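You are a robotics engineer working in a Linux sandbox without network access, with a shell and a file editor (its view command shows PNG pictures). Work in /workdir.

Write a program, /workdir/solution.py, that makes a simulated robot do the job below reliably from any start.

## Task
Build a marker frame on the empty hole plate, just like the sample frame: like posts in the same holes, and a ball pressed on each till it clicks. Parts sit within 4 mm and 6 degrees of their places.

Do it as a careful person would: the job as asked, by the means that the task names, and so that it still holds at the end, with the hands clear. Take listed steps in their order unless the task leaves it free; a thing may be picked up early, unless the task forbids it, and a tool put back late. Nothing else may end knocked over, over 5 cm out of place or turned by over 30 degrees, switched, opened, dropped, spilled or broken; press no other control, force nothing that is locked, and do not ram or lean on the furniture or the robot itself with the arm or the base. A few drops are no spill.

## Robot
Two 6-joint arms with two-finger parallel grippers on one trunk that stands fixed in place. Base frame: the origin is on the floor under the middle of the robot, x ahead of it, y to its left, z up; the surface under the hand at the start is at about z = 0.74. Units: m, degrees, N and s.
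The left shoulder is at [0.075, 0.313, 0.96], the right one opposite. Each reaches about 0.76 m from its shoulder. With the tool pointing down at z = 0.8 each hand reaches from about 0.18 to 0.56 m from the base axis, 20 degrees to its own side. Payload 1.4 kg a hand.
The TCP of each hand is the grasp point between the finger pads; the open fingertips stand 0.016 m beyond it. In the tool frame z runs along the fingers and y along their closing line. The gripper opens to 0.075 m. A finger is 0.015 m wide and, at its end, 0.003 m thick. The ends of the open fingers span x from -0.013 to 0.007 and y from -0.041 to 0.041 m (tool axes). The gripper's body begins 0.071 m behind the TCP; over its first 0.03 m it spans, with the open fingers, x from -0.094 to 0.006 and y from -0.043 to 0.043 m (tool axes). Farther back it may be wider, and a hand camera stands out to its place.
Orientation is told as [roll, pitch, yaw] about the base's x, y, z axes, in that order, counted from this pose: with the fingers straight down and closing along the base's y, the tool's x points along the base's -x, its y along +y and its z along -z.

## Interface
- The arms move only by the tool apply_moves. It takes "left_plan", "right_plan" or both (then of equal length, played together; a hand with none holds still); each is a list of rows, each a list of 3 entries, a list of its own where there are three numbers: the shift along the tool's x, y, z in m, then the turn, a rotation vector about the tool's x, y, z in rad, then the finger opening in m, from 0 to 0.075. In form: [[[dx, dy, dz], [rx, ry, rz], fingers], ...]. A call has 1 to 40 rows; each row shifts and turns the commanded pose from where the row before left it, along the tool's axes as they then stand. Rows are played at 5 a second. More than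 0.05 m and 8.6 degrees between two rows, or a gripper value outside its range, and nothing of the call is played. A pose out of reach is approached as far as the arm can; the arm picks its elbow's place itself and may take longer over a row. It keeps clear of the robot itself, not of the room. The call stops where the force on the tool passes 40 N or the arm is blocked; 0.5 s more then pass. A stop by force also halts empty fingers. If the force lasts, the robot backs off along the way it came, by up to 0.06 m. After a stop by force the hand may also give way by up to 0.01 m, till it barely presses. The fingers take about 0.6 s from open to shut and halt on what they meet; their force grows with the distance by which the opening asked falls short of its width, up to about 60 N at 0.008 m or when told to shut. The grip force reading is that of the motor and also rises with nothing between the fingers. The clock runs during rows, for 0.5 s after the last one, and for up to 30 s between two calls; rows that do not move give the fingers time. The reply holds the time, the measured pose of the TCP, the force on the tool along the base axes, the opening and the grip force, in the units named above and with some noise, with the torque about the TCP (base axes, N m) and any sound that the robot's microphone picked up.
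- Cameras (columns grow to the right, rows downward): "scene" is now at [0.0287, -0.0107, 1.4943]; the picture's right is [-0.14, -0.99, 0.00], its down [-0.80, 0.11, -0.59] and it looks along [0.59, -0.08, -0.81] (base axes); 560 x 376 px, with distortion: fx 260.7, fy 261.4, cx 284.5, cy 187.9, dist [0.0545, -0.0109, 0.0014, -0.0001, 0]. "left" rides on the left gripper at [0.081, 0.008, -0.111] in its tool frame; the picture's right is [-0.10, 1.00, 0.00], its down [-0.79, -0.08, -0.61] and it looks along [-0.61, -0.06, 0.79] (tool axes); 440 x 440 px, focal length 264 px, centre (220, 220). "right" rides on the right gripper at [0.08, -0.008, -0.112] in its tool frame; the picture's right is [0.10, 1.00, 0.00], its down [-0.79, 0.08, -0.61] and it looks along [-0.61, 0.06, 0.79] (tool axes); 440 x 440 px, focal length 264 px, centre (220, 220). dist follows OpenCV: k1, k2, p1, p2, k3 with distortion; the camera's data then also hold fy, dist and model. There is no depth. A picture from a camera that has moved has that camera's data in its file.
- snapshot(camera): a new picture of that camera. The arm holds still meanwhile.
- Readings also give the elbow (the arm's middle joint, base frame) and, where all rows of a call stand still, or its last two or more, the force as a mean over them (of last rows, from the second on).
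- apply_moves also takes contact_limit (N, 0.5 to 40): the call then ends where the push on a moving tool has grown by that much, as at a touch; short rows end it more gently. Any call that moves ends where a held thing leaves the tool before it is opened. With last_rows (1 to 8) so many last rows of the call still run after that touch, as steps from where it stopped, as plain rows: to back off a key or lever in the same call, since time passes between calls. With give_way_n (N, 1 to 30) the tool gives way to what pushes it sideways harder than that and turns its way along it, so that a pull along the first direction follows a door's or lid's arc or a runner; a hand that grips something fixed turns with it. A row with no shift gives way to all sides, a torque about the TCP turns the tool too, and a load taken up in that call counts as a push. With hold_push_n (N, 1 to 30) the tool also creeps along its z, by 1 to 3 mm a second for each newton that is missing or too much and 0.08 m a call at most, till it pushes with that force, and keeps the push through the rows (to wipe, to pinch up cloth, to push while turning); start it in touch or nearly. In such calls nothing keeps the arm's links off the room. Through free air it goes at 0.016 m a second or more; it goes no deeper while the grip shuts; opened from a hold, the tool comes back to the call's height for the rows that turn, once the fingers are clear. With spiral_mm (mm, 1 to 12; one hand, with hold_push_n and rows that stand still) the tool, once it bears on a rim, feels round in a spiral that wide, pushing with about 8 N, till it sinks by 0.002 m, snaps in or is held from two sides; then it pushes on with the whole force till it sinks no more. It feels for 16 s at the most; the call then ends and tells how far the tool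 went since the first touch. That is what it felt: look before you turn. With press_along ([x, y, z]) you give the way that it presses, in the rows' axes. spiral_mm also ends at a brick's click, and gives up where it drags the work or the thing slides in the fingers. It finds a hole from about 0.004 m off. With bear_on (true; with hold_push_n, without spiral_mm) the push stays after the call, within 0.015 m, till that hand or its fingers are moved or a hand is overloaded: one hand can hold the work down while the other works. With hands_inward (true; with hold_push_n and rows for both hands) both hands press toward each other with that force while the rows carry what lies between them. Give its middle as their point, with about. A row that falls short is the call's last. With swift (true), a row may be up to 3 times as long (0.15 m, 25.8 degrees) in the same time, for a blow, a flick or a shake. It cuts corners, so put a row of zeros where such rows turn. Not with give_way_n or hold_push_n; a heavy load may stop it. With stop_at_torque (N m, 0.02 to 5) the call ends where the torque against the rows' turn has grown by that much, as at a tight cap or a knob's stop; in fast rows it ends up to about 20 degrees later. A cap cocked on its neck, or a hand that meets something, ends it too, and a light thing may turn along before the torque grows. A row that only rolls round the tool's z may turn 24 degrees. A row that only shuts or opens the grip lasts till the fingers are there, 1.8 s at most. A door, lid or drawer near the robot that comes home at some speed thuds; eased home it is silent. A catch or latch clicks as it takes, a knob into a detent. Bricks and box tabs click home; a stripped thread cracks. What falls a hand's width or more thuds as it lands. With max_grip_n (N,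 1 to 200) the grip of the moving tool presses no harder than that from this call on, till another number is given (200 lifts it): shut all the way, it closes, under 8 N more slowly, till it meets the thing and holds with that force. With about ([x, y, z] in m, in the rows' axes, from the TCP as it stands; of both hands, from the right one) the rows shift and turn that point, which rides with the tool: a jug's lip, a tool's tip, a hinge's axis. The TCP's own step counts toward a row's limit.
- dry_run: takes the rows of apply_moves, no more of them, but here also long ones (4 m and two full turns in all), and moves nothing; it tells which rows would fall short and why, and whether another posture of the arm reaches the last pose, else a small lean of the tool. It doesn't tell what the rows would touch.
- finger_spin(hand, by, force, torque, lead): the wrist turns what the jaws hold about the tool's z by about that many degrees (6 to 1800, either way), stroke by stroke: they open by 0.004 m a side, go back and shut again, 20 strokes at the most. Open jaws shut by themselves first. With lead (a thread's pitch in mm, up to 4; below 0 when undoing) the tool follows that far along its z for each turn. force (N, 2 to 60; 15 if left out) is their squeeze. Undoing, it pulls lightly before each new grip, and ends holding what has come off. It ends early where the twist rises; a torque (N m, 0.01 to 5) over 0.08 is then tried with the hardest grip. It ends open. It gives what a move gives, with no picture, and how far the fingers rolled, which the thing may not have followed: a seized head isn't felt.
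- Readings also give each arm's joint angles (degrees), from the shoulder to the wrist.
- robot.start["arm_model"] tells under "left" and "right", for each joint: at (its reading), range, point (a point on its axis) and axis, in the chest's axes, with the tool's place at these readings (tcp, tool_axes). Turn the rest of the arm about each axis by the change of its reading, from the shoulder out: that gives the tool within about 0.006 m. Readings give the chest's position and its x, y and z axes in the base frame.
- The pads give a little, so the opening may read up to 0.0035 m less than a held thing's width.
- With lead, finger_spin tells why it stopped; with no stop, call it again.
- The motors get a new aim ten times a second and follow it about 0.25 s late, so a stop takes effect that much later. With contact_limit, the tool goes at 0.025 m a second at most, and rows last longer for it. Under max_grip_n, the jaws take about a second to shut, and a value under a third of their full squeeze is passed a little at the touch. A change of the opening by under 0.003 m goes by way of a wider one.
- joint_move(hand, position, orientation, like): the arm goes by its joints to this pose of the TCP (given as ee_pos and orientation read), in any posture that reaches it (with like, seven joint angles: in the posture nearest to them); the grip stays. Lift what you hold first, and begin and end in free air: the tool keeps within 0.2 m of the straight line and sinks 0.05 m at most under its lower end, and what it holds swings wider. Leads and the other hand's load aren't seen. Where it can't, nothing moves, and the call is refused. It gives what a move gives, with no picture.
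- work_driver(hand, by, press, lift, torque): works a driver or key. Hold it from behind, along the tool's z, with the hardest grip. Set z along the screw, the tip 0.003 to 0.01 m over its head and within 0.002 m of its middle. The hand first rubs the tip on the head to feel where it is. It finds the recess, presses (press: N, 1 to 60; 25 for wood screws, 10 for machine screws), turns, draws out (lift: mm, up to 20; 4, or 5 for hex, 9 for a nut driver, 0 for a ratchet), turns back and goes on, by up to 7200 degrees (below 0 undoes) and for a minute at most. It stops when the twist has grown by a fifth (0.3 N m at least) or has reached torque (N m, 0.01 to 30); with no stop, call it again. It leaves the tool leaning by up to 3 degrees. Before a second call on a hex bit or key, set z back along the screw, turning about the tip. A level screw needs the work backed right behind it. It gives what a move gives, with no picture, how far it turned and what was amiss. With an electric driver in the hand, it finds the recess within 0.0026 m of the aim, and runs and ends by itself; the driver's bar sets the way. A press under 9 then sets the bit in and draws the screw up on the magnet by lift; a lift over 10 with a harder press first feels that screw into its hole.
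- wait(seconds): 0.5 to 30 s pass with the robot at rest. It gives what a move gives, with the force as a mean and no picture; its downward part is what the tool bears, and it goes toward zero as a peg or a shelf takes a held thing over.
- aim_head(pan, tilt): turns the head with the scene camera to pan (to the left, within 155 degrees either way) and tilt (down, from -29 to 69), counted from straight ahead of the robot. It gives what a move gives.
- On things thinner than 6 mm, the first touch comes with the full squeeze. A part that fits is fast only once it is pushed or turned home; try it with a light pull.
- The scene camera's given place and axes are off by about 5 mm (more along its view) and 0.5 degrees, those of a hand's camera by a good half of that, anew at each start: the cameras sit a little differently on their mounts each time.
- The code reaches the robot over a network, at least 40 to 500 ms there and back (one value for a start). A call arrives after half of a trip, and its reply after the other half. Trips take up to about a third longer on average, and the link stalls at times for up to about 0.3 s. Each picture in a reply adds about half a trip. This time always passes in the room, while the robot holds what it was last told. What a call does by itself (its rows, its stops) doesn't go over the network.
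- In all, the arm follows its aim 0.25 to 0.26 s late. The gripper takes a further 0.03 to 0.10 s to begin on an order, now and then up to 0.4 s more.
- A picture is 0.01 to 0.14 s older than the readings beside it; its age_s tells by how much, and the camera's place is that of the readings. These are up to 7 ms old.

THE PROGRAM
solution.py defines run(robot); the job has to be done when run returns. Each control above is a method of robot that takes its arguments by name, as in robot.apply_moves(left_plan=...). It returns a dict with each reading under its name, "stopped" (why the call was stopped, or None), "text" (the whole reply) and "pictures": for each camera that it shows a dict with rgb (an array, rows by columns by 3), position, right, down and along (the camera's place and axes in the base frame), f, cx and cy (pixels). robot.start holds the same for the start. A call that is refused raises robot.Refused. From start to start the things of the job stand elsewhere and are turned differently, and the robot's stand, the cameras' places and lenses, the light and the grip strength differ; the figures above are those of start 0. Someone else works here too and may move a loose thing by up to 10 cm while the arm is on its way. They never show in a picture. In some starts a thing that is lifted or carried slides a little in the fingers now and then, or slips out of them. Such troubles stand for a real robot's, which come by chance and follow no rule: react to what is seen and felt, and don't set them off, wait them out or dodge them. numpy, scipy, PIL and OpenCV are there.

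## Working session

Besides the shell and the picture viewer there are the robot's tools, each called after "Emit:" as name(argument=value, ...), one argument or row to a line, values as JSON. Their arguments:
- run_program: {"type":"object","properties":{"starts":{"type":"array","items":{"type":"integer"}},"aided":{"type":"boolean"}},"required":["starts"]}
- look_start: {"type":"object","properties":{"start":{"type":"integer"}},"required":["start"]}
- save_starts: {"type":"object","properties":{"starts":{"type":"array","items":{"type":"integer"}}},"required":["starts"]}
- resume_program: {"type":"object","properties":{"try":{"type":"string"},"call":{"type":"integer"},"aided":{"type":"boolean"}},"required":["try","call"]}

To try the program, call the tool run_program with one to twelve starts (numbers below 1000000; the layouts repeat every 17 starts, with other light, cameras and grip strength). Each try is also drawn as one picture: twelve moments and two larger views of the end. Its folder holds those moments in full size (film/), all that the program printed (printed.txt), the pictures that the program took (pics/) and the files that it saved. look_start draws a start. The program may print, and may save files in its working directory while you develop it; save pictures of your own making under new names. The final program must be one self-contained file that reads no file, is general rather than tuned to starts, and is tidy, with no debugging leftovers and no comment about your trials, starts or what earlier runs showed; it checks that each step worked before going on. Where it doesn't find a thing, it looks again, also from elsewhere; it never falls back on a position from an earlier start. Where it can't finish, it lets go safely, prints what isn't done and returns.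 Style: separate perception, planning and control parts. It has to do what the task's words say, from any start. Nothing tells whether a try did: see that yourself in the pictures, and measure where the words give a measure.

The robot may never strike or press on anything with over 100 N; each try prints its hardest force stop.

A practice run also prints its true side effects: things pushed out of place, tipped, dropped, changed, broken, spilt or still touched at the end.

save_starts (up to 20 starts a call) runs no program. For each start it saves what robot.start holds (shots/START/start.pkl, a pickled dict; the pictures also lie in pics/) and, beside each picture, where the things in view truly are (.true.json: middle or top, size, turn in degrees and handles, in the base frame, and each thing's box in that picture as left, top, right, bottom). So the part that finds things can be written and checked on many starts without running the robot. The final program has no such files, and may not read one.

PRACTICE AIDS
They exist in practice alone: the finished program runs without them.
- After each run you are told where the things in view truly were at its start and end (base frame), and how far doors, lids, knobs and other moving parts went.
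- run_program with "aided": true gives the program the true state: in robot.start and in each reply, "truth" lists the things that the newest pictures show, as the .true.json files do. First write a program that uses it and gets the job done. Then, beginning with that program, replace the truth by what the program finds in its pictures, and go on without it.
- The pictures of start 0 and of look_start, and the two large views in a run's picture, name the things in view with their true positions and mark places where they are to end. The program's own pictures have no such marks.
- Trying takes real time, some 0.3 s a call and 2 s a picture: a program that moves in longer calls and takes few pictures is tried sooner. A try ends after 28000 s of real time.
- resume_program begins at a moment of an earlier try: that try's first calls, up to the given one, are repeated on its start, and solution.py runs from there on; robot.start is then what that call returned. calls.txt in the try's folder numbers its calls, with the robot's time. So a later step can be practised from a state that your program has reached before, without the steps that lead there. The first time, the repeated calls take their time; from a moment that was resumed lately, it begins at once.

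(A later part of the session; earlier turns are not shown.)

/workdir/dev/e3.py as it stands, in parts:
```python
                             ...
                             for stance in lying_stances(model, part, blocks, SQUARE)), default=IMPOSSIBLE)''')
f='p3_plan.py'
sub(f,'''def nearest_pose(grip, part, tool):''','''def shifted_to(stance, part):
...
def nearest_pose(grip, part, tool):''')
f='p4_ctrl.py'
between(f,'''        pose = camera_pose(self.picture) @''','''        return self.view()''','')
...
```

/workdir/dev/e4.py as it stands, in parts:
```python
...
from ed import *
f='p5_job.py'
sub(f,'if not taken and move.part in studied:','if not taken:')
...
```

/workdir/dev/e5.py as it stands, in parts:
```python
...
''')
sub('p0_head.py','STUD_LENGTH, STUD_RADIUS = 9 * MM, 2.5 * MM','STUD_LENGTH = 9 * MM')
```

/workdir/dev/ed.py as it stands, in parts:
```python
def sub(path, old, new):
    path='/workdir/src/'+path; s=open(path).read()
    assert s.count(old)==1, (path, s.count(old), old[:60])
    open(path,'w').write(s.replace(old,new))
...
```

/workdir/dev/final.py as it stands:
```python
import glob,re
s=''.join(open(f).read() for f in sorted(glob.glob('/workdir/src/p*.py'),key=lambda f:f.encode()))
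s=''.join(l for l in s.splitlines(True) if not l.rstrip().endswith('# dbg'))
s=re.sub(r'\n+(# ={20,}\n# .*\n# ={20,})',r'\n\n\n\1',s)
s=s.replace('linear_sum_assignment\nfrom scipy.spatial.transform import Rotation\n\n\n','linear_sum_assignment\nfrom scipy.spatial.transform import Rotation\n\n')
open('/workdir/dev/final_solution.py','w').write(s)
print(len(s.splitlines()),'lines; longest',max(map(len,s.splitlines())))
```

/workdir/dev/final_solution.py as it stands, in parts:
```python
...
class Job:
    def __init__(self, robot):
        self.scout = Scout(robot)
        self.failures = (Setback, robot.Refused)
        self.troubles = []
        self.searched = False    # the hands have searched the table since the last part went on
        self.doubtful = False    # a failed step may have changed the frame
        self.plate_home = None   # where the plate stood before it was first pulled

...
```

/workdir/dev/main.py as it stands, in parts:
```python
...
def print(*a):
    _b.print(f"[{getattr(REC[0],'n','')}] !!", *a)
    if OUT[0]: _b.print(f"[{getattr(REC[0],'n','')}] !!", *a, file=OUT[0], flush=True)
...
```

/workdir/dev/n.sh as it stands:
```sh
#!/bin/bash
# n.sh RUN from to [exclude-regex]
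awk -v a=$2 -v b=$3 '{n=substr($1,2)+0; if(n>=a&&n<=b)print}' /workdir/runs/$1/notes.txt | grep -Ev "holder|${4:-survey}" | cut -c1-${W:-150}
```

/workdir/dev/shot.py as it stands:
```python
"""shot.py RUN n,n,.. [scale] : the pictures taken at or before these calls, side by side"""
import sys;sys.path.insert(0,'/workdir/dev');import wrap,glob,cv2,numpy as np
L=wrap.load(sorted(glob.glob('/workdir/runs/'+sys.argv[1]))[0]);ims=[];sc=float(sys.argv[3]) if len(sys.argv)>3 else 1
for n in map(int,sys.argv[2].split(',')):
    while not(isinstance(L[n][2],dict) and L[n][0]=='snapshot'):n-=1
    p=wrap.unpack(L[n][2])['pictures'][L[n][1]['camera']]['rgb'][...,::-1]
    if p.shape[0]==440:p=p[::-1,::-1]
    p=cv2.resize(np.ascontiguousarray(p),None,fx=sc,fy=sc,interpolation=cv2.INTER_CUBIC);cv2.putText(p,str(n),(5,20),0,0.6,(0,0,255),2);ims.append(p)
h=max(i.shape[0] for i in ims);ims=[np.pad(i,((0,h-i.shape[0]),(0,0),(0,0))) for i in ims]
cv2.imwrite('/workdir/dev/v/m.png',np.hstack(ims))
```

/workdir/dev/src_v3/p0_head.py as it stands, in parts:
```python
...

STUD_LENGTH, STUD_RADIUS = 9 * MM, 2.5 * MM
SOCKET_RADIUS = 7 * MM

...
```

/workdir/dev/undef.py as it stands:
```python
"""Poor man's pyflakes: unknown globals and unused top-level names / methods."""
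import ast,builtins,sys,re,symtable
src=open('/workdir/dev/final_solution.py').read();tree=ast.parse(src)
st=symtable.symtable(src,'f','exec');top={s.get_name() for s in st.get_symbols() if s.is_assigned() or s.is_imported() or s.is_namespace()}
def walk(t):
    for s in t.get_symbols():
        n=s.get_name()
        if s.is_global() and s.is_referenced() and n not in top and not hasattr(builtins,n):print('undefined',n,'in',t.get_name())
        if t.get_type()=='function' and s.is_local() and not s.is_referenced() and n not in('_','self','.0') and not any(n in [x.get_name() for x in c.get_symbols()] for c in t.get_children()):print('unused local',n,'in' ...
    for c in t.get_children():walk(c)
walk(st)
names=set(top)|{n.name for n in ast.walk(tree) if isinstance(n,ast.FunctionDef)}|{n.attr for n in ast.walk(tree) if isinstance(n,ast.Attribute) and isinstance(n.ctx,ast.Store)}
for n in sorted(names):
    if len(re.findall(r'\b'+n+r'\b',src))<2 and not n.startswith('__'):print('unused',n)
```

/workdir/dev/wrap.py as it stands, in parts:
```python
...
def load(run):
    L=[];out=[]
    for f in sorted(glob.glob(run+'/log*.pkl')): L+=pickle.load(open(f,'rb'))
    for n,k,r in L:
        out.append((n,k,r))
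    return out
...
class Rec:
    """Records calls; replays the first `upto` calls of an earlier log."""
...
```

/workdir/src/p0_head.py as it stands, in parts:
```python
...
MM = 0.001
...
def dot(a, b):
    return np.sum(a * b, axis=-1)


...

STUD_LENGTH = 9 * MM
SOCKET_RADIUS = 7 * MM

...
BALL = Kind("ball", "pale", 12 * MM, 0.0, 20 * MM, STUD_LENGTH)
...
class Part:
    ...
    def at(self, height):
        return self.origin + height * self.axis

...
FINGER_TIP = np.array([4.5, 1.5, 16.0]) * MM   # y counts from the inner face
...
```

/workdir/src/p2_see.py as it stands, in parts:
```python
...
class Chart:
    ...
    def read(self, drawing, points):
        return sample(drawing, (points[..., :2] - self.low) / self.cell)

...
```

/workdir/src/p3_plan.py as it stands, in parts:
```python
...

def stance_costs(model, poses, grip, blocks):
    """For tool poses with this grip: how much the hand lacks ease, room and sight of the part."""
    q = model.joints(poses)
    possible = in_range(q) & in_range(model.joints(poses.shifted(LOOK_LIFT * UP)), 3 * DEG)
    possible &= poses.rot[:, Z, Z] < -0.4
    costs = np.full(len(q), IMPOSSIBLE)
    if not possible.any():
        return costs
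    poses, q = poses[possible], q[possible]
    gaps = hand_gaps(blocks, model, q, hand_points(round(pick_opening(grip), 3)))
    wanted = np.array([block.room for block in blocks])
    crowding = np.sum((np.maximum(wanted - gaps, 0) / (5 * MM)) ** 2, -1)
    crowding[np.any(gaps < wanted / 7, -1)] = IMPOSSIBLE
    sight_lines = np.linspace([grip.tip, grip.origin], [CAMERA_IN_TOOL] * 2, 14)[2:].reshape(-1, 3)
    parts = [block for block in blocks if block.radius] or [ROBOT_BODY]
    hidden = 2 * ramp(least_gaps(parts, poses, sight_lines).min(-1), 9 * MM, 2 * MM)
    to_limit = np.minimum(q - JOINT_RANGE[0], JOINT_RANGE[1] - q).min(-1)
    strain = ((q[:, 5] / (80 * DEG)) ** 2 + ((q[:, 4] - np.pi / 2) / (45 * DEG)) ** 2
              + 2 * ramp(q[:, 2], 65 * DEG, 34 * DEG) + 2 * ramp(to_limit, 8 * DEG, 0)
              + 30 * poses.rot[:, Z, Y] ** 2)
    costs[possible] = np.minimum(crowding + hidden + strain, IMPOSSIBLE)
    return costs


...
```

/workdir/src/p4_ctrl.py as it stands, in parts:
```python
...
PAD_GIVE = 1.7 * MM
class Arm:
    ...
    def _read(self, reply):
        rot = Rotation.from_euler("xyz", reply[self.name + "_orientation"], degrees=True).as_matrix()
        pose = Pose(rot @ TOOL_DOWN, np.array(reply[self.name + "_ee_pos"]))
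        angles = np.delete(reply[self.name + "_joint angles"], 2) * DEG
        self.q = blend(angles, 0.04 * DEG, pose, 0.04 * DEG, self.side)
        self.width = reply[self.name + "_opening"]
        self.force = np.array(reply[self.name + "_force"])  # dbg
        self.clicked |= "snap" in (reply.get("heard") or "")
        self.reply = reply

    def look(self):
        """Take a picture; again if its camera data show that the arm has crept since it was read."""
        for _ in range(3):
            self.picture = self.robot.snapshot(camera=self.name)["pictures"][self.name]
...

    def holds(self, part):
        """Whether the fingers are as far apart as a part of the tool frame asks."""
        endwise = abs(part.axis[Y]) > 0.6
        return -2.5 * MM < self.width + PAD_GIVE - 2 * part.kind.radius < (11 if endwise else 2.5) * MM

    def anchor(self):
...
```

View /workdir/dev/v/m.png

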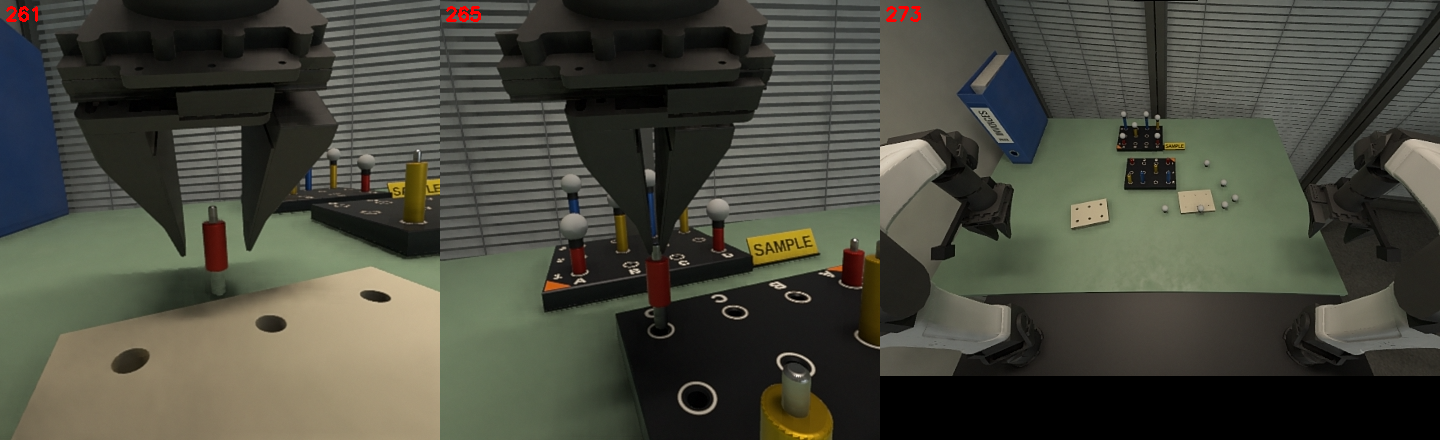

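```bash
cd /workdir; cat dev/trk.py; cat > dev/t_slips.py <<'E'
import sys;sys.path.insert(0,'/workdir/dev')
import glob,wrap,numpy as np
for run in sorted(glob.glob('/workdir/runs/'+sys.argv[1])):
    try:L=wrap.load(run)
    except Exception as e: continue
    last={}
    for n,(name,k,r) in enumerate(L):
        if name!='apply_moves' or not isinstance(r,dict):continue
        h='left' if 'left_plan' in k else 'right'
        op=k[h+'_plan'][-1][2];w=r[h+'_opening']
        if op==0 and h in last and last[h][0]==0 and abs(w-last[h][1])>0.0012:
            print(run.split('/')[-1],n,h,'w %.1f -> %.1f'%(last[h][1]*1e3,w*1e3),'since grip',n-last[h][2],'rows',len(k[h+'_plan']),r['stopped'],r.get('heard'))
        last[h]=(op,w,last[h][2] if h in last and last[h][0]==0 and op==0 else n)
E
python3 dev/t_slips.py '0[12]*'; grep -H "WIDE REFIT" runs/02*/notes.txt | cut -c1-150
```

```text
"""trk.py RUN a b x y : all truth reports of balls/posts within 12 cm of (x,y), calls a..b"""
import sys;sys.path.insert(0,'/workdir/dev');import wrap,glob,numpy as np
L=wrap.load(sorted(glob.glob('/workdir/runs/'+sys.argv[1]))[0]);a,b=map(int,sys.argv[2:4]);p=np.array(list(map(float,sys.argv[4:6])))
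for n in range(a,b+1):
    k,kw,r=L[n]
    s=''
    if isinstance(r,dict):
        for h in('left','right'):
            if h+'_plan' in kw: s=f"rows {len(kw[h+'_plan'])} op {kw[h+'_plan'][-1][2]:.3f} pos {r[h+'_ee_pos']} ori {r[h+'_orientation']} w {r[h+'_opening']} F {r[h+'_force']} {r.get('heard') or ''}"
        T=[(t['name'][:8],t['centre'],t['tilt'],t.get('yaw')) for t in r.get('truth') or [] if t['name'].endswith(('ball','post')) and np.linalg.norm(np.array(t['centre'][:2])-p)<0.1]
        print(n,k,s,T or '')
019_start27 350 right w 22.2 -> 0.3 since grip 2 rows 28 stopped in row 14 (right hand): the held thing left the tool; the commanded pose is now the measured one thud
025_start43 451 left w 22.2 -> 0.0 since grip 2 rows 24 stopped in row 10 (left hand): the held thing left the tool; the commanded pose is now the measured one None
026_start52 275 left w 23.0 -> 0.0 since grip 2 rows 13 stopped in row 10 (left hand): the held thing left the tool; the commanded pose is now the measured one None
028_start106 263 left w 11.3 -> 3.7 since grip 1 rows 7 None None
028_start108 121 left w 11.7 -> 3.6 since grip 1 rows 7 None None
runs/021_start21/notes.txt:[324] WIDE REFIT 0.78 [-0.26  0.03 -0.49] 11.12 
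runs/021_start32/notes.txt:[283] WIDE REFIT 0.64 [ 5.36 -1.19 -6.56] 10.11 
runs/025_start39/notes.txt:[317] WIDE REFIT 0.58 [-0.99  1.   -6.45] 0.41 
runs/025_start39/notes.txt:[324] WIDE REFIT 0.56 [ 5.08 -1.29 -4.12] 3.25 
runs/025_start39/notes.txt:[326] WIDE REFIT 0.46 [12.93 -2.98 -2.84] 3.81 
runs/025_start39/notes.txt:[328] WIDE REFIT 0.53 [-4.58 -0.81 -1.16] 6.72 
runs/025_start49/notes.txt:[261] WIDE REFIT 0.76 [10.21 -1.57 -9.87] 3.70 
runs/026_start51/notes.txt:[310] WIDE REFIT 0.83 [ 8.23  4.9  -6.46] 10.03 
runs/026_start51/notes.txt:[312] WIDE REFIT 0.87 [ 6.89  5.08 -7.71] 9.13 
runs/026_start55/notes.txt:[383] WIDE REFIT 0.76 [-3.94 -2.37  2.16] 12.97 
runs/026_start57/notes.txt:[346] WIDE REFIT 0.78 [23.01 -8.18 -8.77] 2.53 
runs/026_start57/notes.txt:[346] WIDE REFIT 0.76 [22.26 -8.21 -9.16] 2.20 
runs/026_start57/notes.txt:[363] WIDE REFIT 0.78 [22.94 -8.28 -8.4 ] 3.01 
runs/026_start57/notes.txt:[365] WIDE REFIT 0.73 [23.65 -8.72 -9.59] 1.56 
runs/026_start57/notes.txt:[365] WIDE REFIT 0.60 [ 3.13 -1.41 -0.74] 2.86 
runs/026_start57/notes.txt:[392] WIDE REFIT 0.76 [21.97 -8.02 -8.25] 1.00 
runs/026_start61/notes.txt:[253] WIDE REFIT 0.80 [ 8.53  7.04 -7.93] 10.07 
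runs/026_start61/notes.txt:[264] WIDE REFIT 0.51 [-5.87 -3.98  5.03] 4.15 
runs/027_start72/notes.txt:[326] WIDE REFIT 0.76 [-2.12  1.49  2.25] 9.16 
runs/027_start79/notes.txt:[238] WIDE REFIT 0.74 [-0.88 -0.41  1.5 ] 13.04 
runs/028_start100/notes.txt:[233] WIDE REFIT 0.57 [  1.77  -0.41 -11.95] 16.68 
runs/028_start109/notes.txt:[434] WIDE REFIT 0.29 [-2.71  1.07  5.37] 0.00 
runs/028_start110/notes.txt:[226] WIDE REFIT 0.61 [ 3.38  1.73 -6.  ] 0.67 
```

```bash
cd /workdir; python3 dev/trk.py 028_start108 119 131 0.53 0.13 | cut -c1-190;  W=200 bash dev/n.sh 028_start108 255 275 'refit|held|steer'; echo; W=200 bash dev/n.sh 028_start108 328 350 'refit|held'
```

```text
119 snapshot  [('medium p', [0.561, 0.068, 0.779], 0, -98.0)]
120 apply_moves rows 2 op 0.000 pos [0.4085, 0.0017, 0.7853] ori [-1.4, -16.9, -38.7] w 0.0117 F [0.2, -0.5, 0.5]  [('medium p', [0.561, 0.068, 0.779], 0, -98.0)]
121 apply_moves rows 7 op 0.000 pos [0.409, 0.0015, 0.807] ori [-1.4, -16.5, -38.7] w 0.0036 F [1.7, -0.2, -1.0]  [('medium p', [0.561, 0.068, 0.779], 0, -98.0)]
122 apply_moves rows 16 op 0.000 pos [0.516, 0.1182, 0.8286] ori [-0.7, -16.6, -20.6] w 0.0036 F [-1.2, -0.4, -0.4]  [('short po', [0.513, 0.121, 0.789], 1, 60.0), ('medium p', [0.561, 0.068
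123 snapshot  [('short po', [0.513, 0.121, 0.789], 1, 60.0), ('medium p', [0.561, 0.068, 0.779], 0, -98.0)]
124 apply_moves rows 2 op 0.000 pos [0.516, 0.118, 0.8287] ori [-0.7, -16.7, -20.6] w 0.0036 F [0.1, -0.4, -0.4]  [('short po', [0.513, 0.121, 0.789], 1, 60.0), ('medium p', [0.561, 0.068, 0
125 apply_moves rows 2 op 0.026 pos [0.5157, 0.1176, 0.8287] ori [-0.7, -16.7, -20.7] w 0.0258 F [1.5, 0.4, 0.0]  [('short po', [0.539, 0.13, 0.767], 90, 103.0), ('medium p', [0.561, 0.068, 
126 apply_moves rows 7 op 0.026 pos [0.5165, 0.1183, 0.8747] ori [-0.7, -16.5, -20.6] w 0.0258 F [1.5, -1.3, 1.1]  [('short po', [0.539, 0.13, 0.767], 90, 103.0), ('medium p', [0.561, 0.068,
127 apply_moves rows 24 op 0.026 pos [0.2774, 0.3988, 0.9596] ori [0.1, -1.1, 7.3] w 0.0258 F [-0.2, -1.5, -0.4]  [('short po', [0.539, 0.13, 0.767], 90, 103.0), ('medium p', [0.561, 0.068, 
128 joint_move  [('short po', [0.539, 0.13, 0.767], 90, 103.0), ('medium p', [0.561, 0.068, 0.779], 0, -98.0)]
129 apply_moves rows 5 op 0.026 pos [0.2791, 0.3978, 0.9595] ori [-0.2, -1.5, 7.3] w 0.0258 F [-0.4, 0.8, 0.4]  [('short po', [0.539, 0.13, 0.767], 90, 103.0), ('medium p', [0.561, 0.068, 0.
130 joint_move  [('short po', [0.539, 0.13, 0.767], 90, 103.0), ('medium p', [0.561, 0.068, 0.779], 0, -98.0)]
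131 snapshot  [('short po', [0.539, 0.13, 0.767], 90, 103.0), ('medium p', [0.561, 0.068, 0.779], 0, -98.0)]
[256]l down [ 1.2  -1.49 -1.14]  F=[-1.  1.  2.] w=11.0 
[262] survey 2 s@[326.5 -48.7 746.4]ax[-0.5  -0.87  0.  ] b@[396.  68. 760.] b@[ 616.5 -124.   760. ] b@[424.5 168.  760. ] b@[ 482.5 -286.   760. ] b@[ 537.5 -130.2  772. ] b@[ 552. -266.  760.] 
[262] MOVE -1 s@[326.5 -48.7 746.4]ax[-0.5  -0.87  0.  ] short post at A1 -38.74 29.77 False None 
[264] study 0.93 1.00 s@[324.8 -46.3 746.5]ax[-0.5  -0.87 -0.  ] 
[264] study 0.69 0.26 s@[310.4 -73.8 755. ] 
[265]r STOPPED stopped in row 9 (right hand): the force on the tool passed its limit at 40 N (the readings are from after the stop); the commanded pose is now the measured one t: 507.0 left_ee_pos: [0
[265] !! the right arm was stopped: stopped in row 9 (right hand): the force on the tool passed its limit at 40 N (the readings are from after the stop); the commanded pose is now the measured one
[274] survey 2 s@[324.8 -46.3 746.5]ax[-0.5  -0.87 -0.  ] b@[396.  68. 760.] b@[ 616.5 -124.   760. ] b@[424.5 168.  760. ] b@[ 482.5 -286.   760. ] b@[ 536.  -130.2  772. ] b@[ 552. -266.  760.] 
[274] MOVE -1 s@[324.8 -46.3 746.5]ax[-0.5  -0.87 -0.  ] short post at A1 -39.01 47.79 False None 

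[328]r at 0.42 b@[ 614.3 -127.9  760. ] [ 2.75  1.41 -0.74] 
[328]r steer [ 4.13 -3.34  0.06] 
[329]r steer [4.02 0.14 0.56] 
[330]r steer [-5.33 -0.18  0.26] 
[331]r steer [-3.57  0.1   0.62] 
[333]r at 0.45 b@[ 626.6 -121.4  760. ] [-12.05  -6.19   2.66] 
[333]r steer [-7.96  6.43  0.9 ] 
[334]r steer [-2.02  6.83  0.37] 
[335]r steer [-1.54 -0.3   0.34] 
[336]r at 0.35 b@[ 616.8 -126.5  760. ] [-0.33 -0.17  0.09] 
[336]r steer [ 3.95 -5.06 -0.03] 
[337]r steer [3.8  0.98 0.06] 
[338]r steer [0.82 1.01 0.92] 
[338] settle 759.09 3.93 0.91 margin 8.82 
[338]r gripping [ 0.76 -0.81  4.22] [-0.68 -0.01 -0.74] 
[339]r gripped  F=[-1.  1.  0.] w=0.0 
[339] !! the fingers missed the ball
[347] survey 2 b@[396.  68. 760.] b@[424.5 168.  760. ] b@[ 484. -286.  760.] b@[540. -88. 760.] b@[ 537.5 -130.2  772. ] b@[ 552. -266.  760.] 
[347] MOVE -1 b@[ 484. -286.  760.] ball at C3 42.00 4.14 True None 
[349] settle 759.60 3.99 0.40 margin 40.87 
[349] study 0.99 0.75 b@[ 483.5 -288.3  760. ] 
```

```bash
cd /workdir; python3 dev/trk.py 028_start108 263 268 0.325 -0.046 | cut -c1-190; cat dev/near.py; python3 dev/near.py 028_start108 right 264,265; grep -E "MOVE|SET|!!" runs/028_start108/notes.txt | cut -c1-170; python3 dev/shot.py 028_start108 262,264,276 1
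```

```text
263 apply_moves rows 27 op 0.039 pos [0.3188, -0.0675, 0.8394] ori [-0.6, -52.7, 58.7] w 0.0389 F [-0.5, 0.0, -0.7]  [('short po', [0.325, -0.057, 0.747], 90, -30.0)]
264 snapshot  [('short po', [0.325, -0.057, 0.747], 90, -30.0)]
265 apply_moves rows 10 op 0.033 pos [0.3113, -0.0652, 0.7612] ori [-0.1, -51.5, 59.0] w 0.0331 F [-0.5, -0.2, -0.4]  [('short po', [0.325, -0.057, 0.747], 90, -30.0)]
266 apply_moves rows 5 op 0.033 pos [0.2822, 0.3986, 0.9592] ori [0.0, -1.9, 7.1] w 0.0334 F [0.8, -0.6, -0.4]  [('short po', [0.325, -0.057, 0.747], 90, -30.0)]
267 joint_move  [('short po', [0.325, -0.057, 0.747], 90, -30.0)]
268 joint_move  [('short po', [0.325, -0.057, 0.747], 90, -30.0)]
"""near.py RUN hand n,n : true things in the tool frame (by the motors' reading)"""
import sys;sys.path.insert(0,'/workdir/dev');import wrap,glob,numpy as np
import main as M
from scipy.spatial.transform import Rotation
L=wrap.load(sorted(glob.glob('/workdir/runs/'+sys.argv[1]))[0]); name=sys.argv[2]
for n in map(int,sys.argv[3].split(',')):
    T={}
    m=n
    while name+'_orientation' not in L[n][2]: n-=1
    r=L[n][2]
    while not(isinstance(L[m][2],dict) and L[m][2].get('truth')):m-=1
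    rot=Rotation.from_euler('xyz',r[name+'_orientation'],degrees=True).as_matrix()@M.TOOL_DOWN
    P=M.Pose(rot,np.array(r[name+'_ee_pos'])).inverse()
    print(n,m)
    for t in L[m][2]['truth']:
        c=np.array(t.get('centre') or t.get('top')); l=P.place(c)*1000
        if np.linalg.norm(l)<220: print('   ',t['name'],c,t.get('tilt'),'tool',np.round(l))
263 264
    short post [ 0.5  -0.03  0.77] 0 tool [ -23. -134.  147.]
    short post [ 0.33 -0.06  0.75] 90 tool [66.  1. 66.]
    marker ball [0.4  0.07 0.76] 0 tool [-29.   1. 175.]
265 265
    short post [ 0.5  -0.03  0.77] 0 tool [ -88. -144.   97.]
    short post [ 0.33 -0.06  0.75] 90 tool [ 2. -7. 20.]
    marker ball [0.4  0.07 0.76] 0 tool [-95.  -9. 127.]
[52] MOVE 1 m@[501. 342. 760.] medium post at D3 42.00 3.78 True None 
[82] MOVE 1 m@[463.5 288.  760. ] medium post at B2 25.00 0.67 True None 
[113] MOVE 1 s@[402.6  12.  755. ] short post at A1 15.00 0.41 True None 
[123] !! the short post has slipped out
[144] MOVE 1 l@[516.  304.5 760. ] long post at C3 39.00 2.82 True None 
[173] MOVE 1 s@[611.  238.1 755. ] short post at D1 25.00 1.47 True None 
[199] MOVE 1 l@[532.2 266.4 755. ] long post at A3 33.00 1.53 True None 
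[233] MOVE -1 s@[530.5 136.  760. ] short post at A1 42.00 13.91 True None 
[238] MOVE 1 s@[547.5 134.4 766.5]ax[-0.97 -0.23 -0.  ] short post at A1 -75.01 44.98 False None 
[243] MOVE 1 s@[521.8 128.9 766.5]ax[0.97 0.23 0.  ] short post at A1 108.00 54.61 False None 
[253]l SET DOWN s@[326.5 -48.7 746.4]ax[-0.5  -0.87  0.  ] 21.29 
[262] MOVE -1 s@[326.5 -48.7 746.4]ax[-0.5  -0.87  0.  ] short post at A1 -38.74 29.77 False None 
[265] !! the right arm was stopped: stopped in row 9 (right hand): the force on the tool passed its limit at 40 N (the readings are from after the stop); the commanded po
[274] MOVE -1 s@[324.8 -46.3 746.5]ax[-0.5  -0.87 -0.  ] short post at A1 -39.01 47.79 False None 
[285]r SET DOWN s@[320. -60. 755.] 0.64 
[294] MOVE -1 s@[320. -60. 755.] short post at A1 39.00 12.27 True None 
[322] MOVE -1 b@[ 616.5 -124.   760. ] ball at C3 42.00 4.15 True None 
[339] !! the fingers missed the ball
[347] MOVE -1 b@[ 484. -286.  760.] ball at C3 42.00 4.14 True None 
[377] MOVE 1 b@[396.  68. 760.] ball at A1 15.00 0.56 True None 
[404] MOVE 1 b@[424.5 168.  760. ] ball at B2 25.00 1.59 True None 
[428] MOVE -1 b@[ 536.  -130.2  772. ] ball at D3 39.00 3.70 True None 
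[453] MOVE 1 b@[540. -88. 760.] ball at A3 36.00 3.79 True None 
[483] MOVE -1 b@[ 552. -266.  760.] ball at D1 20.00 2.04 True None 
[522] !! The frame is complete.
```

View /workdir/dev/v/m.png

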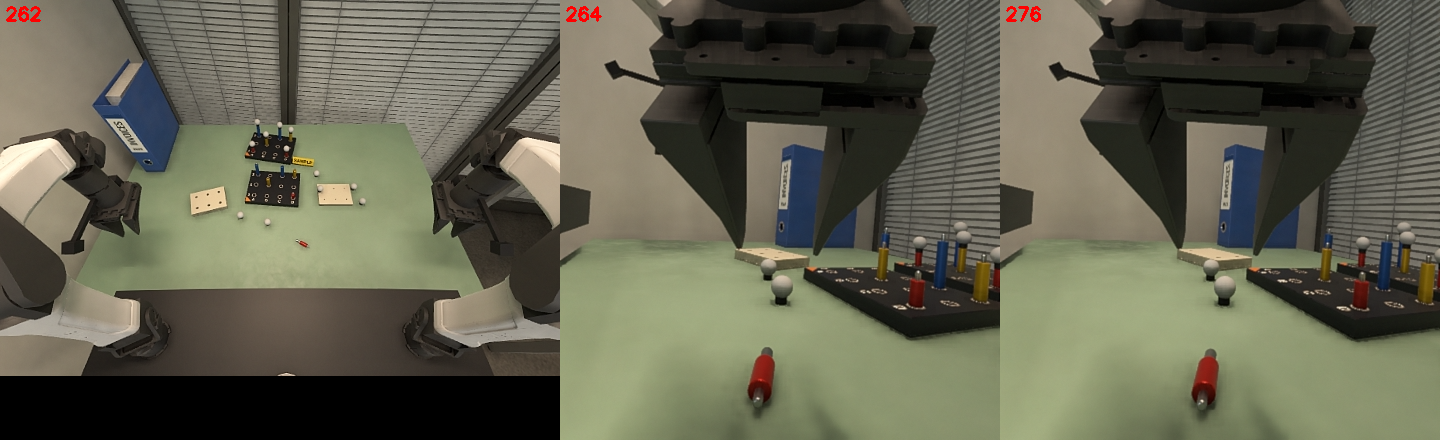

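```bash
cd /workdir; grep -H "STOPPED.*40 N" runs/0[12]*/notes.txt | cut -c1-60; cat > dev/t_f40.py <<'E'
import sys;sys.path.insert(0,'/workdir/dev')
import glob,wrap,numpy as np
for run in sorted(glob.glob('/workdir/runs/'+sys.argv[1])):
    if '40 N' not in open(run+'/notes.txt').read():continue
    L=wrap.load(run)
    for n,(name,k,r) in enumerate(L):
        if name=='apply_moves' and isinstance(r,dict) and r['stopped'] and '40 N' in r['stopped']:
            h='left' if 'left_plan' in k else 'right'
            print(run.split('/')[-1],n,h,r['stopped'][:18],'of',len(k[h+'_plan']),r[h+'_ee_pos'],r[h+'_orientation'],r[h+'_joint angles'],r[h+'_opening'],r.get('heard'))
            print('    ',r['text'].replace('\n',' ')[:260])
E
python3 dev/t_f40.py '02*'; cat runs/028_start108/printed.txt | tail
```

```text
runs/019_start18/notes.txt:[252]l STOPPED stopped in row 4 (
runs/019_start22/notes.txt:[170]l STOPPED stopped in row 4 (
runs/019_start22/notes.txt:[187]l STOPPED stopped in row 4 (
runs/019_start22/notes.txt:[218]l STOPPED stopped in row 4 (
runs/019_start26/notes.txt:[181]l STOPPED stopped in row 4 (
runs/019_start26/notes.txt:[236]l STOPPED stopped in row 4 (
runs/019_start26/notes.txt:[338]l STOPPED stopped in row 4 (
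runs/019_start26/notes.txt:[385]l STOPPED stopped in row 4 (
runs/021_start27/notes.txt:[267]r STOPPED stopped in row 5 (
runs/021_start27/notes.txt:[415]r STOPPED stopped in row 4 (
runs/025_start42/notes.txt:[136]r STOPPED stopped in row 4 (
runs/026_start64/notes.txt:[168]l STOPPED stopped in row 4 (
runs/027_start79/notes.txt:[353]l STOPPED stopped in row 5 (
runs/028_start108/notes.txt:[265]r STOPPED stopped in row 9 
021_start27 267 right stopped in row 5 ( of 5 [0.6482, -0.2014, 0.7535] [-0.3, -42.8, -33.3] [15.4, 68.5, 0.0, 55.7, 24.5, 120.9, 39.9] 0.044 None
     t: 439.0 left_ee_pos: [0.2685, 0.3929, 0.9591] left_orientation: [-0.8, 0.4, 9.0] left_force: [0.7, 0.6, -0.1] left_ft_torque: [0.04, 0.03, -0.01] left_opening: 0.0334 left_grip_force: 0.1 left_joint angles: [-22.0, 0.5, 0.0, 108.9, 71.1, 89.3, -13.0] left_elb
021_start27 415 right stopped in row 4 ( of 5 [0.2936, -0.1158, 0.7612] [2.2, 35.5, 78.7] [49.6, 61.1, 0.0, 80.4, 71.3, 104.4, -24.1] 0.0442 None
     t: 694.4 left_ee_pos: [0.2673, 0.3953, 0.9593] left_orientation: [-0.3, 0.8, 9.1] left_force: [-0.5, -1.2, -0.8] left_ft_torque: [0.01, -0.04, 0.0] left_opening: 0.0505 left_grip_force: 0.0 left_joint angles: [-22.2, 0.7, 0.0, 108.8, 71.4, 89.9, -13.2] left_el
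[123] !! the short post has slipped out
[265] !! the right arm was stopped: stopped in row 9 (right hand): the force on the tool passed its limit at 40 N (the readings are from after the stop); the commanded pose is now the measured one
[339] !! the fingers missed the ball
[522] !! The frame is complete.Traceback (most recent call last):
  File "/workdir/dev/t_f40.py", line 4, in <module>
    if '40 N' not in open(run+'/notes.txt').read():continue
                     ~~~~^^^^^^^^^^^^^^^^^^
FileNotFoundError: [Errno 2] No such file or directory: '/workdir/runs/022_start0/notes.txt'
```

```bash
cd /workdir; python3 dev/t_f40.py '02[5-8]*' | grep -v "   t:"; W=170 bash dev/n.sh 026_start64 160 171 'refit|held'; W=170 bash dev/n.sh 027_start79 344 356 'refit|held';W=170 bash dev/n.sh 025_start42 128 139 'refit|held'
```

```text
025_start42 136 right stopped in row 4 ( of 5 [0.598, -0.0724, 0.8342] [0.8, -38.6, 21.9] [22.8, 51.8, 0.0, 69.0, 20.6, 89.7, 0.7] 0.0115 None
026_start64 168 left stopped in row 4 ( of 5 [0.2761, -0.0128, 0.8345] [-0.1, -19.7, -74.1] [54.6, 23.3, 0.0, 110.6, 27.5, 83.5, -18.4] 0.0116 None
027_start79 353 left stopped in row 5 ( of 5 [0.4419, -0.125, 0.7593] [-1.0, -32.2, -49.7] [47.6, 60.7, 0.0, 67.1, 20.0, 87.9, -1.8] 0.0439 None
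028_start108 265 right stopped in row 9 ( of 10 [0.3113, -0.0652, 0.7612] [-0.1, -51.5, 59.0] [36.5, 27.2, 0.0, 155.2, -51.7, 72.7, -14.4] 0.0331 None
[161]l plate 8 [-0.44 -0.74 -0.17] [-0.02  0.1  -0.07] 
[163]l plate 8 [-0.64 -0.86 -0.28] [-0.    0.07 -0.12] 
[163]l steer [10.89 -5.26 -0.17] 
[164]l steer [10.89 -1.23 -0.72] 
[165]l steer [10.92  0.98 -0.79] 
[166]l steer [10.79 -0.34 -0.78] 
[167]l plate 8 [-0.08 -0.2  -0.36] [ 0.02  0.07 -0.02] 
[167]l steer [10.81 -0.51 -0.08] 
[167]       truth [('hole p', [0.353, 0.034, 0.75], 0), ('long p', [0.277, -0.01, 0.814], 1)] thought [0.2726, -0.0133, 0.8153] 
[168]l STOPPED stopped in row 4 (left hand): the force on the tool passed its limit at 40 N (the readings are from after the stop); the commanded pose is now the measured
[168]l dipped [-0.5   0.88 -1.76]  F=[0. 0. 2.] w=11.6 
[169]l plate 8 [ 0.12 -0.25 -0.29] [ 0.04  0.07 -0.06] 
[169]l gap [-0.65  0.59 13.45]  F=[0. 0. 2.] w=11.6 
[171]l pushed 5 [-1.42  1.67 -2.75]  F=[ 1. -0.  8.] w=11.6 
[347] survey 2 b@[602. -62. 760.] b@[ 446. -124.  760.] b@[524.5 -54.  760. ] 
[347] MOVE 1 b@[ 446. -124.  760.] ball at A3 33.00 2.14 True None 
[349] settle 763.25 3.14 -3.25 margin 38.38 
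[349] study 1.00 0.77 b@[ 443.1 -124.4  760. ] 
[351]l at 0.73 b@[ 437.4 -119.5  760. ] [ 4.52 -6.08 -3.25] 
[351]l steer [ 4.56 -3.3  -2.01] 
[352]l steer [6.8  0.77 0.2 ] 
[353]l STOPPED stopped in row 5 (left hand): the force on the tool passed its limit at 40 N (the readings are from after the stop); the commanded pose is now the measured
[353]l steer [-2.99  0.52 -0.3 ] 
[355]l steer [-1.9   0.47 -1.63] 
[129]r plate 7 [-0.3   0.48  0.29] [-0.02 -0.03  0.03] 
[131]r plate 7 [-0.36  0.81  0.35] [-0.06 -0.06  0.1 ] 
[131]r steer [ 5.28 -6.38 -0.57] 
[132]r steer [ 4.8   1.39 -0.8 ] 
[133]r steer [ 5.16 -0.92 -0.1 ] 
[134]r steer [ 5.31  0.57 -0.04] 
[135]r plate 7 [-0.19  0.08 -0.03] [-0.07  0.    0.02] 
[135]r steer [5.82 0.77 0.5 ] 
[135]       truth [('hole p', [0.546, -0.042, 0.75], 0), ('long p', [0.601, -0.07, 0.809], 2)] thought [0.6108, -0.0692, 0.8118] 
[136]r STOPPED stopped in row 4 (right hand): the force on the tool passed its limit at 40 N (the readings are from after the stop); the commanded pose is now the measure
[136]r dipped [ 0.77  0.83 -0.46]  F=[-1. -0.  1.] w=11.5 
[137]r plate 7 [-0.44 -0.12 -0.47] [-0.04  0.05  0.03] 
[137]r gap [ 0.96  1.09 15.  ]  F=[-1. -0.  1.] w=11.5 
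[139]r pushed 5 [-0.91 -0.07 -2.58]  F=[-1. -0.  8.] w=11.5 
```

```bash
cd /workdir; python3 - <<'E'
import sys;sys.path.insert(0,'dev')
from ed import *
sub('p0_head.py','''STUD_LENGTH = 9 * MM
''','''STUD_LENGTH, STUD_RADIUS = 9 * MM, 2.5 * MM
''')
sub('p4_ctrl.py','''        self.reply = reply

''','''        self.reply = reply
        if self.held is not None and self.holds_stud(self.held):
            self.held = hanging(self.held)

''')
sub('p4_ctrl.py','''    def holds(self, part):
        """Whether the fingers are as far apart as a part of the tool frame asks."""
        endwise = abs(part.axis[Y]) > 0.6
        return -2.5 * MM < self.width + PAD_GIVE - 2 * part.kind.radius < (11 if endwise else 2.5) * MM
''','''    def holds_stud(self, part):
        """A post that slides down through the fingers may be caught by its stud."""
        return part.kind is not BALL and abs(self.width + PAD_GIVE - 2 * STUD_RADIUS) < 1.8 * MM

    def holds(self, part):
        """Whether the fingers are as far apart as a part of the tool frame asks."""
        endwise = abs(part.axis[Y]) > 0.6
        spare = self.width + PAD_GIVE - 2 * part.kind.radius
        return -2.5 * MM < spare < (11 if endwise else 2.5) * MM or self.holds_stud(part)
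''')
sub('p3_plan.py','''def stance_costs(''','''def hanging(grip):
    """A gripped post after it has slid down till the fingertips are on its stud."""
    slide = grip.kind.body + 3 * MM - dot(FINGER_TIP - grip.origin, grip.axis)
    return replace(grip, origin=grip.at(-slide)) if slide > 7 * MM else grip


def stance_costs(''')
E
bash dev/build.sh; cat dev/stub_main.py; python3 dev/replay.py 028_start106 | tail -5 | cut -c1-150;  python3 dev/replay.py 028_start108 | tail -8 | cut -c1-150
```

```text
import sys,shutil,importlib.util; sys.path.insert(0,'/workdir/dev')
import wrap
def run(robot):
    shutil.copy('/workdir/dev/main.py','main_used.py')
    import main
    R=main.REC[0]=wrap.Rec(robot); main.OUT[0]=open('notes.txt','w')
    try: main.run(R)
    finally: R.save()
[264]l OFF [ 0.04 -1.47 -1.83  2.89  0.26  0.11] 
[265]l plate 6 [ 0.18  0.18 -0.4 ] [0.06 0.02 0.03] 
[265] refit 1.00 
[265]l held [0.07 0.01 0.02] size cue z 0.83 view 57.19 
replay diverged at 266: apply_moves vs joint_move
[119]l steer [ 1.87 -0.41 -0.39] 
[119]l gripping [ 6.36 -0.16 25.06] [-0.26 -0.01 -0.97] 
[120]l gripped  F=[ 0. -0.  0.] w=11.7 
[122]l OFF [-0.05 -1.03 -2.64  3.58  0.22 -0.2 ] 
[123]l plate 10 [ 0.19  0.48 -0.27] [ 0.11 -0.01  0.03] 
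[123] refit 1.00 
[123]l held [ 1.66 -0.23  0.58] size cue z 0.90 view 34.51 
replay diverged at 124: apply_moves vs joint_move
```

```bash
cd /workdir; cat > dev/resume_stub.sh <<'E'
#!/bin/bash
sed "s#wrap.Rec(robot)#wrap.Rec(robot,'/workdir/runs/$1',$2)#" /workdir/dev/stub_main.py > /workdir/solution.py
E
bash dev/resume_stub.sh 028_start108 121; cat solution.py
```

```text
import sys,shutil,importlib.util; sys.path.insert(0,'/workdir/dev')
import wrap
def run(robot):
    shutil.copy('/workdir/dev/main.py','main_used.py')
    import main
    R=main.REC[0]=wrap.Rec(robot,'/workdir/runs/028_start108',121); main.OUT[0]=open('notes.txt','w')
    try: main.run(R)
    finally: R.save()
```

Emit:
resume_program(
  try="028_start108",
  call=121,
  aided=true,
)

```text
start 108: the program ran to its end; ended at 741 s after 287 calls; force stops 0; side effects: none; picture: runs/029_start108/film.png
truly, at the start (base frame, m): hole plate middle [0.555, 0.048, 0.75], turned -95.0 degrees; short post middle [0.62, 0.238, 0.765], turned 6.0 degrees; short post middle [0.408, 0.008, 0.765], turned 49.0 degrees; medium post middle [0.472, 0.288, 0.779], turned -74.0 degrees; medium post middle [0.508, 0.342, 0.779], turned -74.0 degrees; long post middle [0.532, 0.261, 0.788], turned -74.0 degrees; long post middle [0.52, 0.301, 0.788], turned -74.0 degrees; marker ball middle [0.43, 0.166, 0.756], turned 20.0 degrees; marker ball middle [0.487, -0.288, 0.756], turned 118.0 degrees; marker ball middle [0.555, -0.268, 0.756], turned 105.0 degrees; marker ball middle [0.401, 0.066, 0.756], turned -26.0 degrees; marker ball middle [0.538, -0.133, 0.768], turned 93.0 degrees; marker ball middle [0.622, -0.127, 0.756], turned -178.0 degrees; post holder middle [0.496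, 0.294, 0.75], turned -74.0 degrees; ball holder middle [0.525, -0.19, 0.748], turned -90.0 degrees
truly, at the end (base frame, m): hole plate middle [0.555, 0.048, 0.75], turned -95.0 degrees; short post middle [0.502, -0.027, 0.77], turned -24.0 degrees; short post middle [0.515, 0.123, 0.77], turned 60.0 degrees; medium post middle [0.561, 0.068, 0.779], turned -98.0 degrees; medium post middle [0.602, -0.036, 0.779], turned -86.0 degrees; long post middle [0.615, 0.114, 0.788], turned -92.0 degrees; long post middle [0.606, 0.014, 0.788], turned -79.0 degrees; marker ball middle [0.615, 0.114, 0.838], turned 21.0 degrees; marker ball middle [0.606, 0.014, 0.838], turned 142.0 degrees; marker ball middle [0.502, -0.027, 0.802], turned 63.0 degrees; marker ball middle [0.515, 0.123, 0.802], turned -14.0 degrees; marker ball middle [0.561, 0.068, 0.82], turned 129.0 degrees; marker ball middle [0.602, -0.036, 0.82], turned -155.0 degrees; post holder middle [0.496, 0.294, 0.75], turned -74.0 degrees; ball holder middle [0.525, -0.19, 0.748], turned -90.0 degrees
[279] !! the ball has moved
[408] !! The frame is complete.
```

```bash
cd /workdir; W=170 bash dev/n.sh 029_start108 120 140 'survey'; W=170 bash dev/n.sh 029_start108 268 290 'survey'; python3 dev/shot.py 029_start108 274,276,279 1
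```

```text
[120]l gripped  F=[ 0. -0.  0.] w=11.7 
[123]l plate 11 [-0.19  0.14 -0.2 ] [ 0.1  -0.03 -0.01] 
[123] refit 1.00 
[123]l held [ 1.65 -0.29  0.57] size cue z 0.75 view 34.55 
[125]l plate 10 [0.47 0.7  0.01] [ 0.09 -0.07  0.08] 
[125] refit 1.00 
[125]l held [ 0.05 -0.01  0.02] size cue z 0.87 view 34.13 
[125]l steer [ 5.87 -4.39  0.96] 
[126]l steer [ 5.7   1.07 -0.31] 
[127]l steer [ 5.66 -0.8  -0.5 ] 
[128]l plate 10 [ 0.23  1.02 -0.26] [0.06 0.02 0.12] 
[128] refit 1.00 
[128]l held [-0.06  0.04 -0.02] size cue z 0.95 view 34.81 
[128]l steer [ 5.9  -0.5  -0.27] 
[128]       truth [('hole p', [0.555, 0.048, 0.75], 0), ('short ', [0.517, 0.122, 0.79], 0)] thought [0.5102, 0.124, 0.7933] 
[129]l dipped [ -0.81   0.47 -13.87]  F=[-1.  0.  0.] w=3.7 
[130]l plate 10 [ 0.16  0.99 -0.13] [0.01 0.01 0.13] 
[130] refit 0.96 
[130]l held [0.2  0.04 0.07] size cue z 0.71 view 33.39 
[130]l gap [-0.91  0.5   0.97]  F=[-1.  0.  0.] w=3.7 
[132]l pushed 4 [-1.69  1.14 -1.64]  F=[-0.  0.  7.] w=3.7 
[133]l plate 8 [-0.65  0.63 -2.12] [0.12 0.14 0.05] 
[133] refit 0.96 
[133]l held [-0.26 -0.11 -0.1 ] size cue z 0.94 view 33.26 
[133]l gap [-0.75  0.33  0.36]  F=[-0.  0.  7.] w=3.7 
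[133]       truth [('hole p', [0.555, 0.048, 0.75], 0), ('short ', [0.516, 0.123, 0.77], 1)] thought [0.5077, 0.1243, 0.7715] 
[140] MOVE 1 l@[516.  304.5 760. ] long post at C3 39.00 2.82 True None 
[268]l pushed 14 [-2.4  -0.16 -9.15]  F=[ 1. -2. 18.] w=22.7 snap
[268]       truth [('hole p', [0.555, 0.048, 0.75], 0), ('short ', [0.515, 0.123, 0.77], 0), ('marker', [0.515, 0.123, 0.802], 1)] thought [0.5058, 0.1245, 0.8011] 
[275] MOVE -1 b@[ 537.5 -130.2  772. ] ball at B2 39.00 3.68 True None 
[277] settle 773.98 3.68 -1.98 margin 39.89 
[277] study 1.00 0.65 b@[ 531.9 -131.7  772. ] 
[279]r at 0.29 b@[ 533.  -128.3  772. ] [-2.73 -1.49  0.86] 
[279] !! the ball has moved
[287] MOVE -1 b@[ 498.2 -211.9  772. ] ball at B2 39.00 3.68 True None 
[289] settle 771.11 3.93 0.89 margin 40.86 
[289] study 1.00 0.73 b@[ 495.8 -210.6  772. ] 
```

View /workdir/dev/v/m.png

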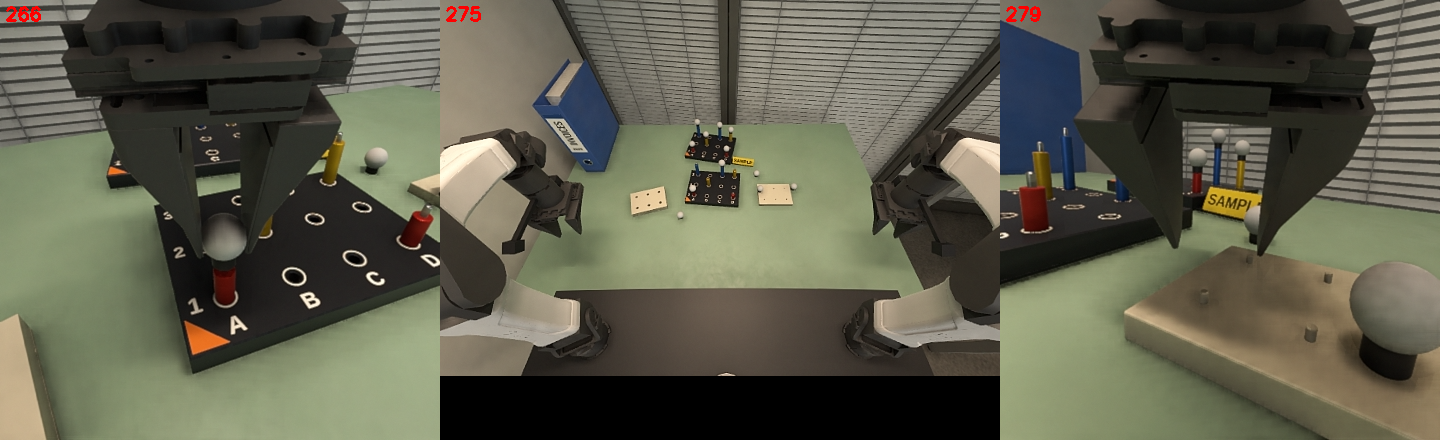

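```bash
cd /workdir; python3 - <<'E'
import sys;sys.path.insert(0,'dev')
from ed import *
sub('p5_job.py','''        self.failures = (Setback, robot.Refused)
''','''        self.failures = (Setback, robot.Refused, ValueError)    # the last if a fit breaks down
''')
E
bash dev/build.sh; cp dev/stub_main.py solution.py; python3 dev/final.py; python3 dev/undef.py | head; cp dev/final_solution.py dev/fallback_030.py
```

```text
2565 lines; longest 118
unused local nests in find_holders
unused local limit in find_holders
unused local support in settle_ball
unused local slide in refit_held
unused local view in read_pattern
unused local plate in read_pattern
unused local size in __init__
unused local placed in least_gaps
unused local reach in least_gaps
unused local but in mounted
```

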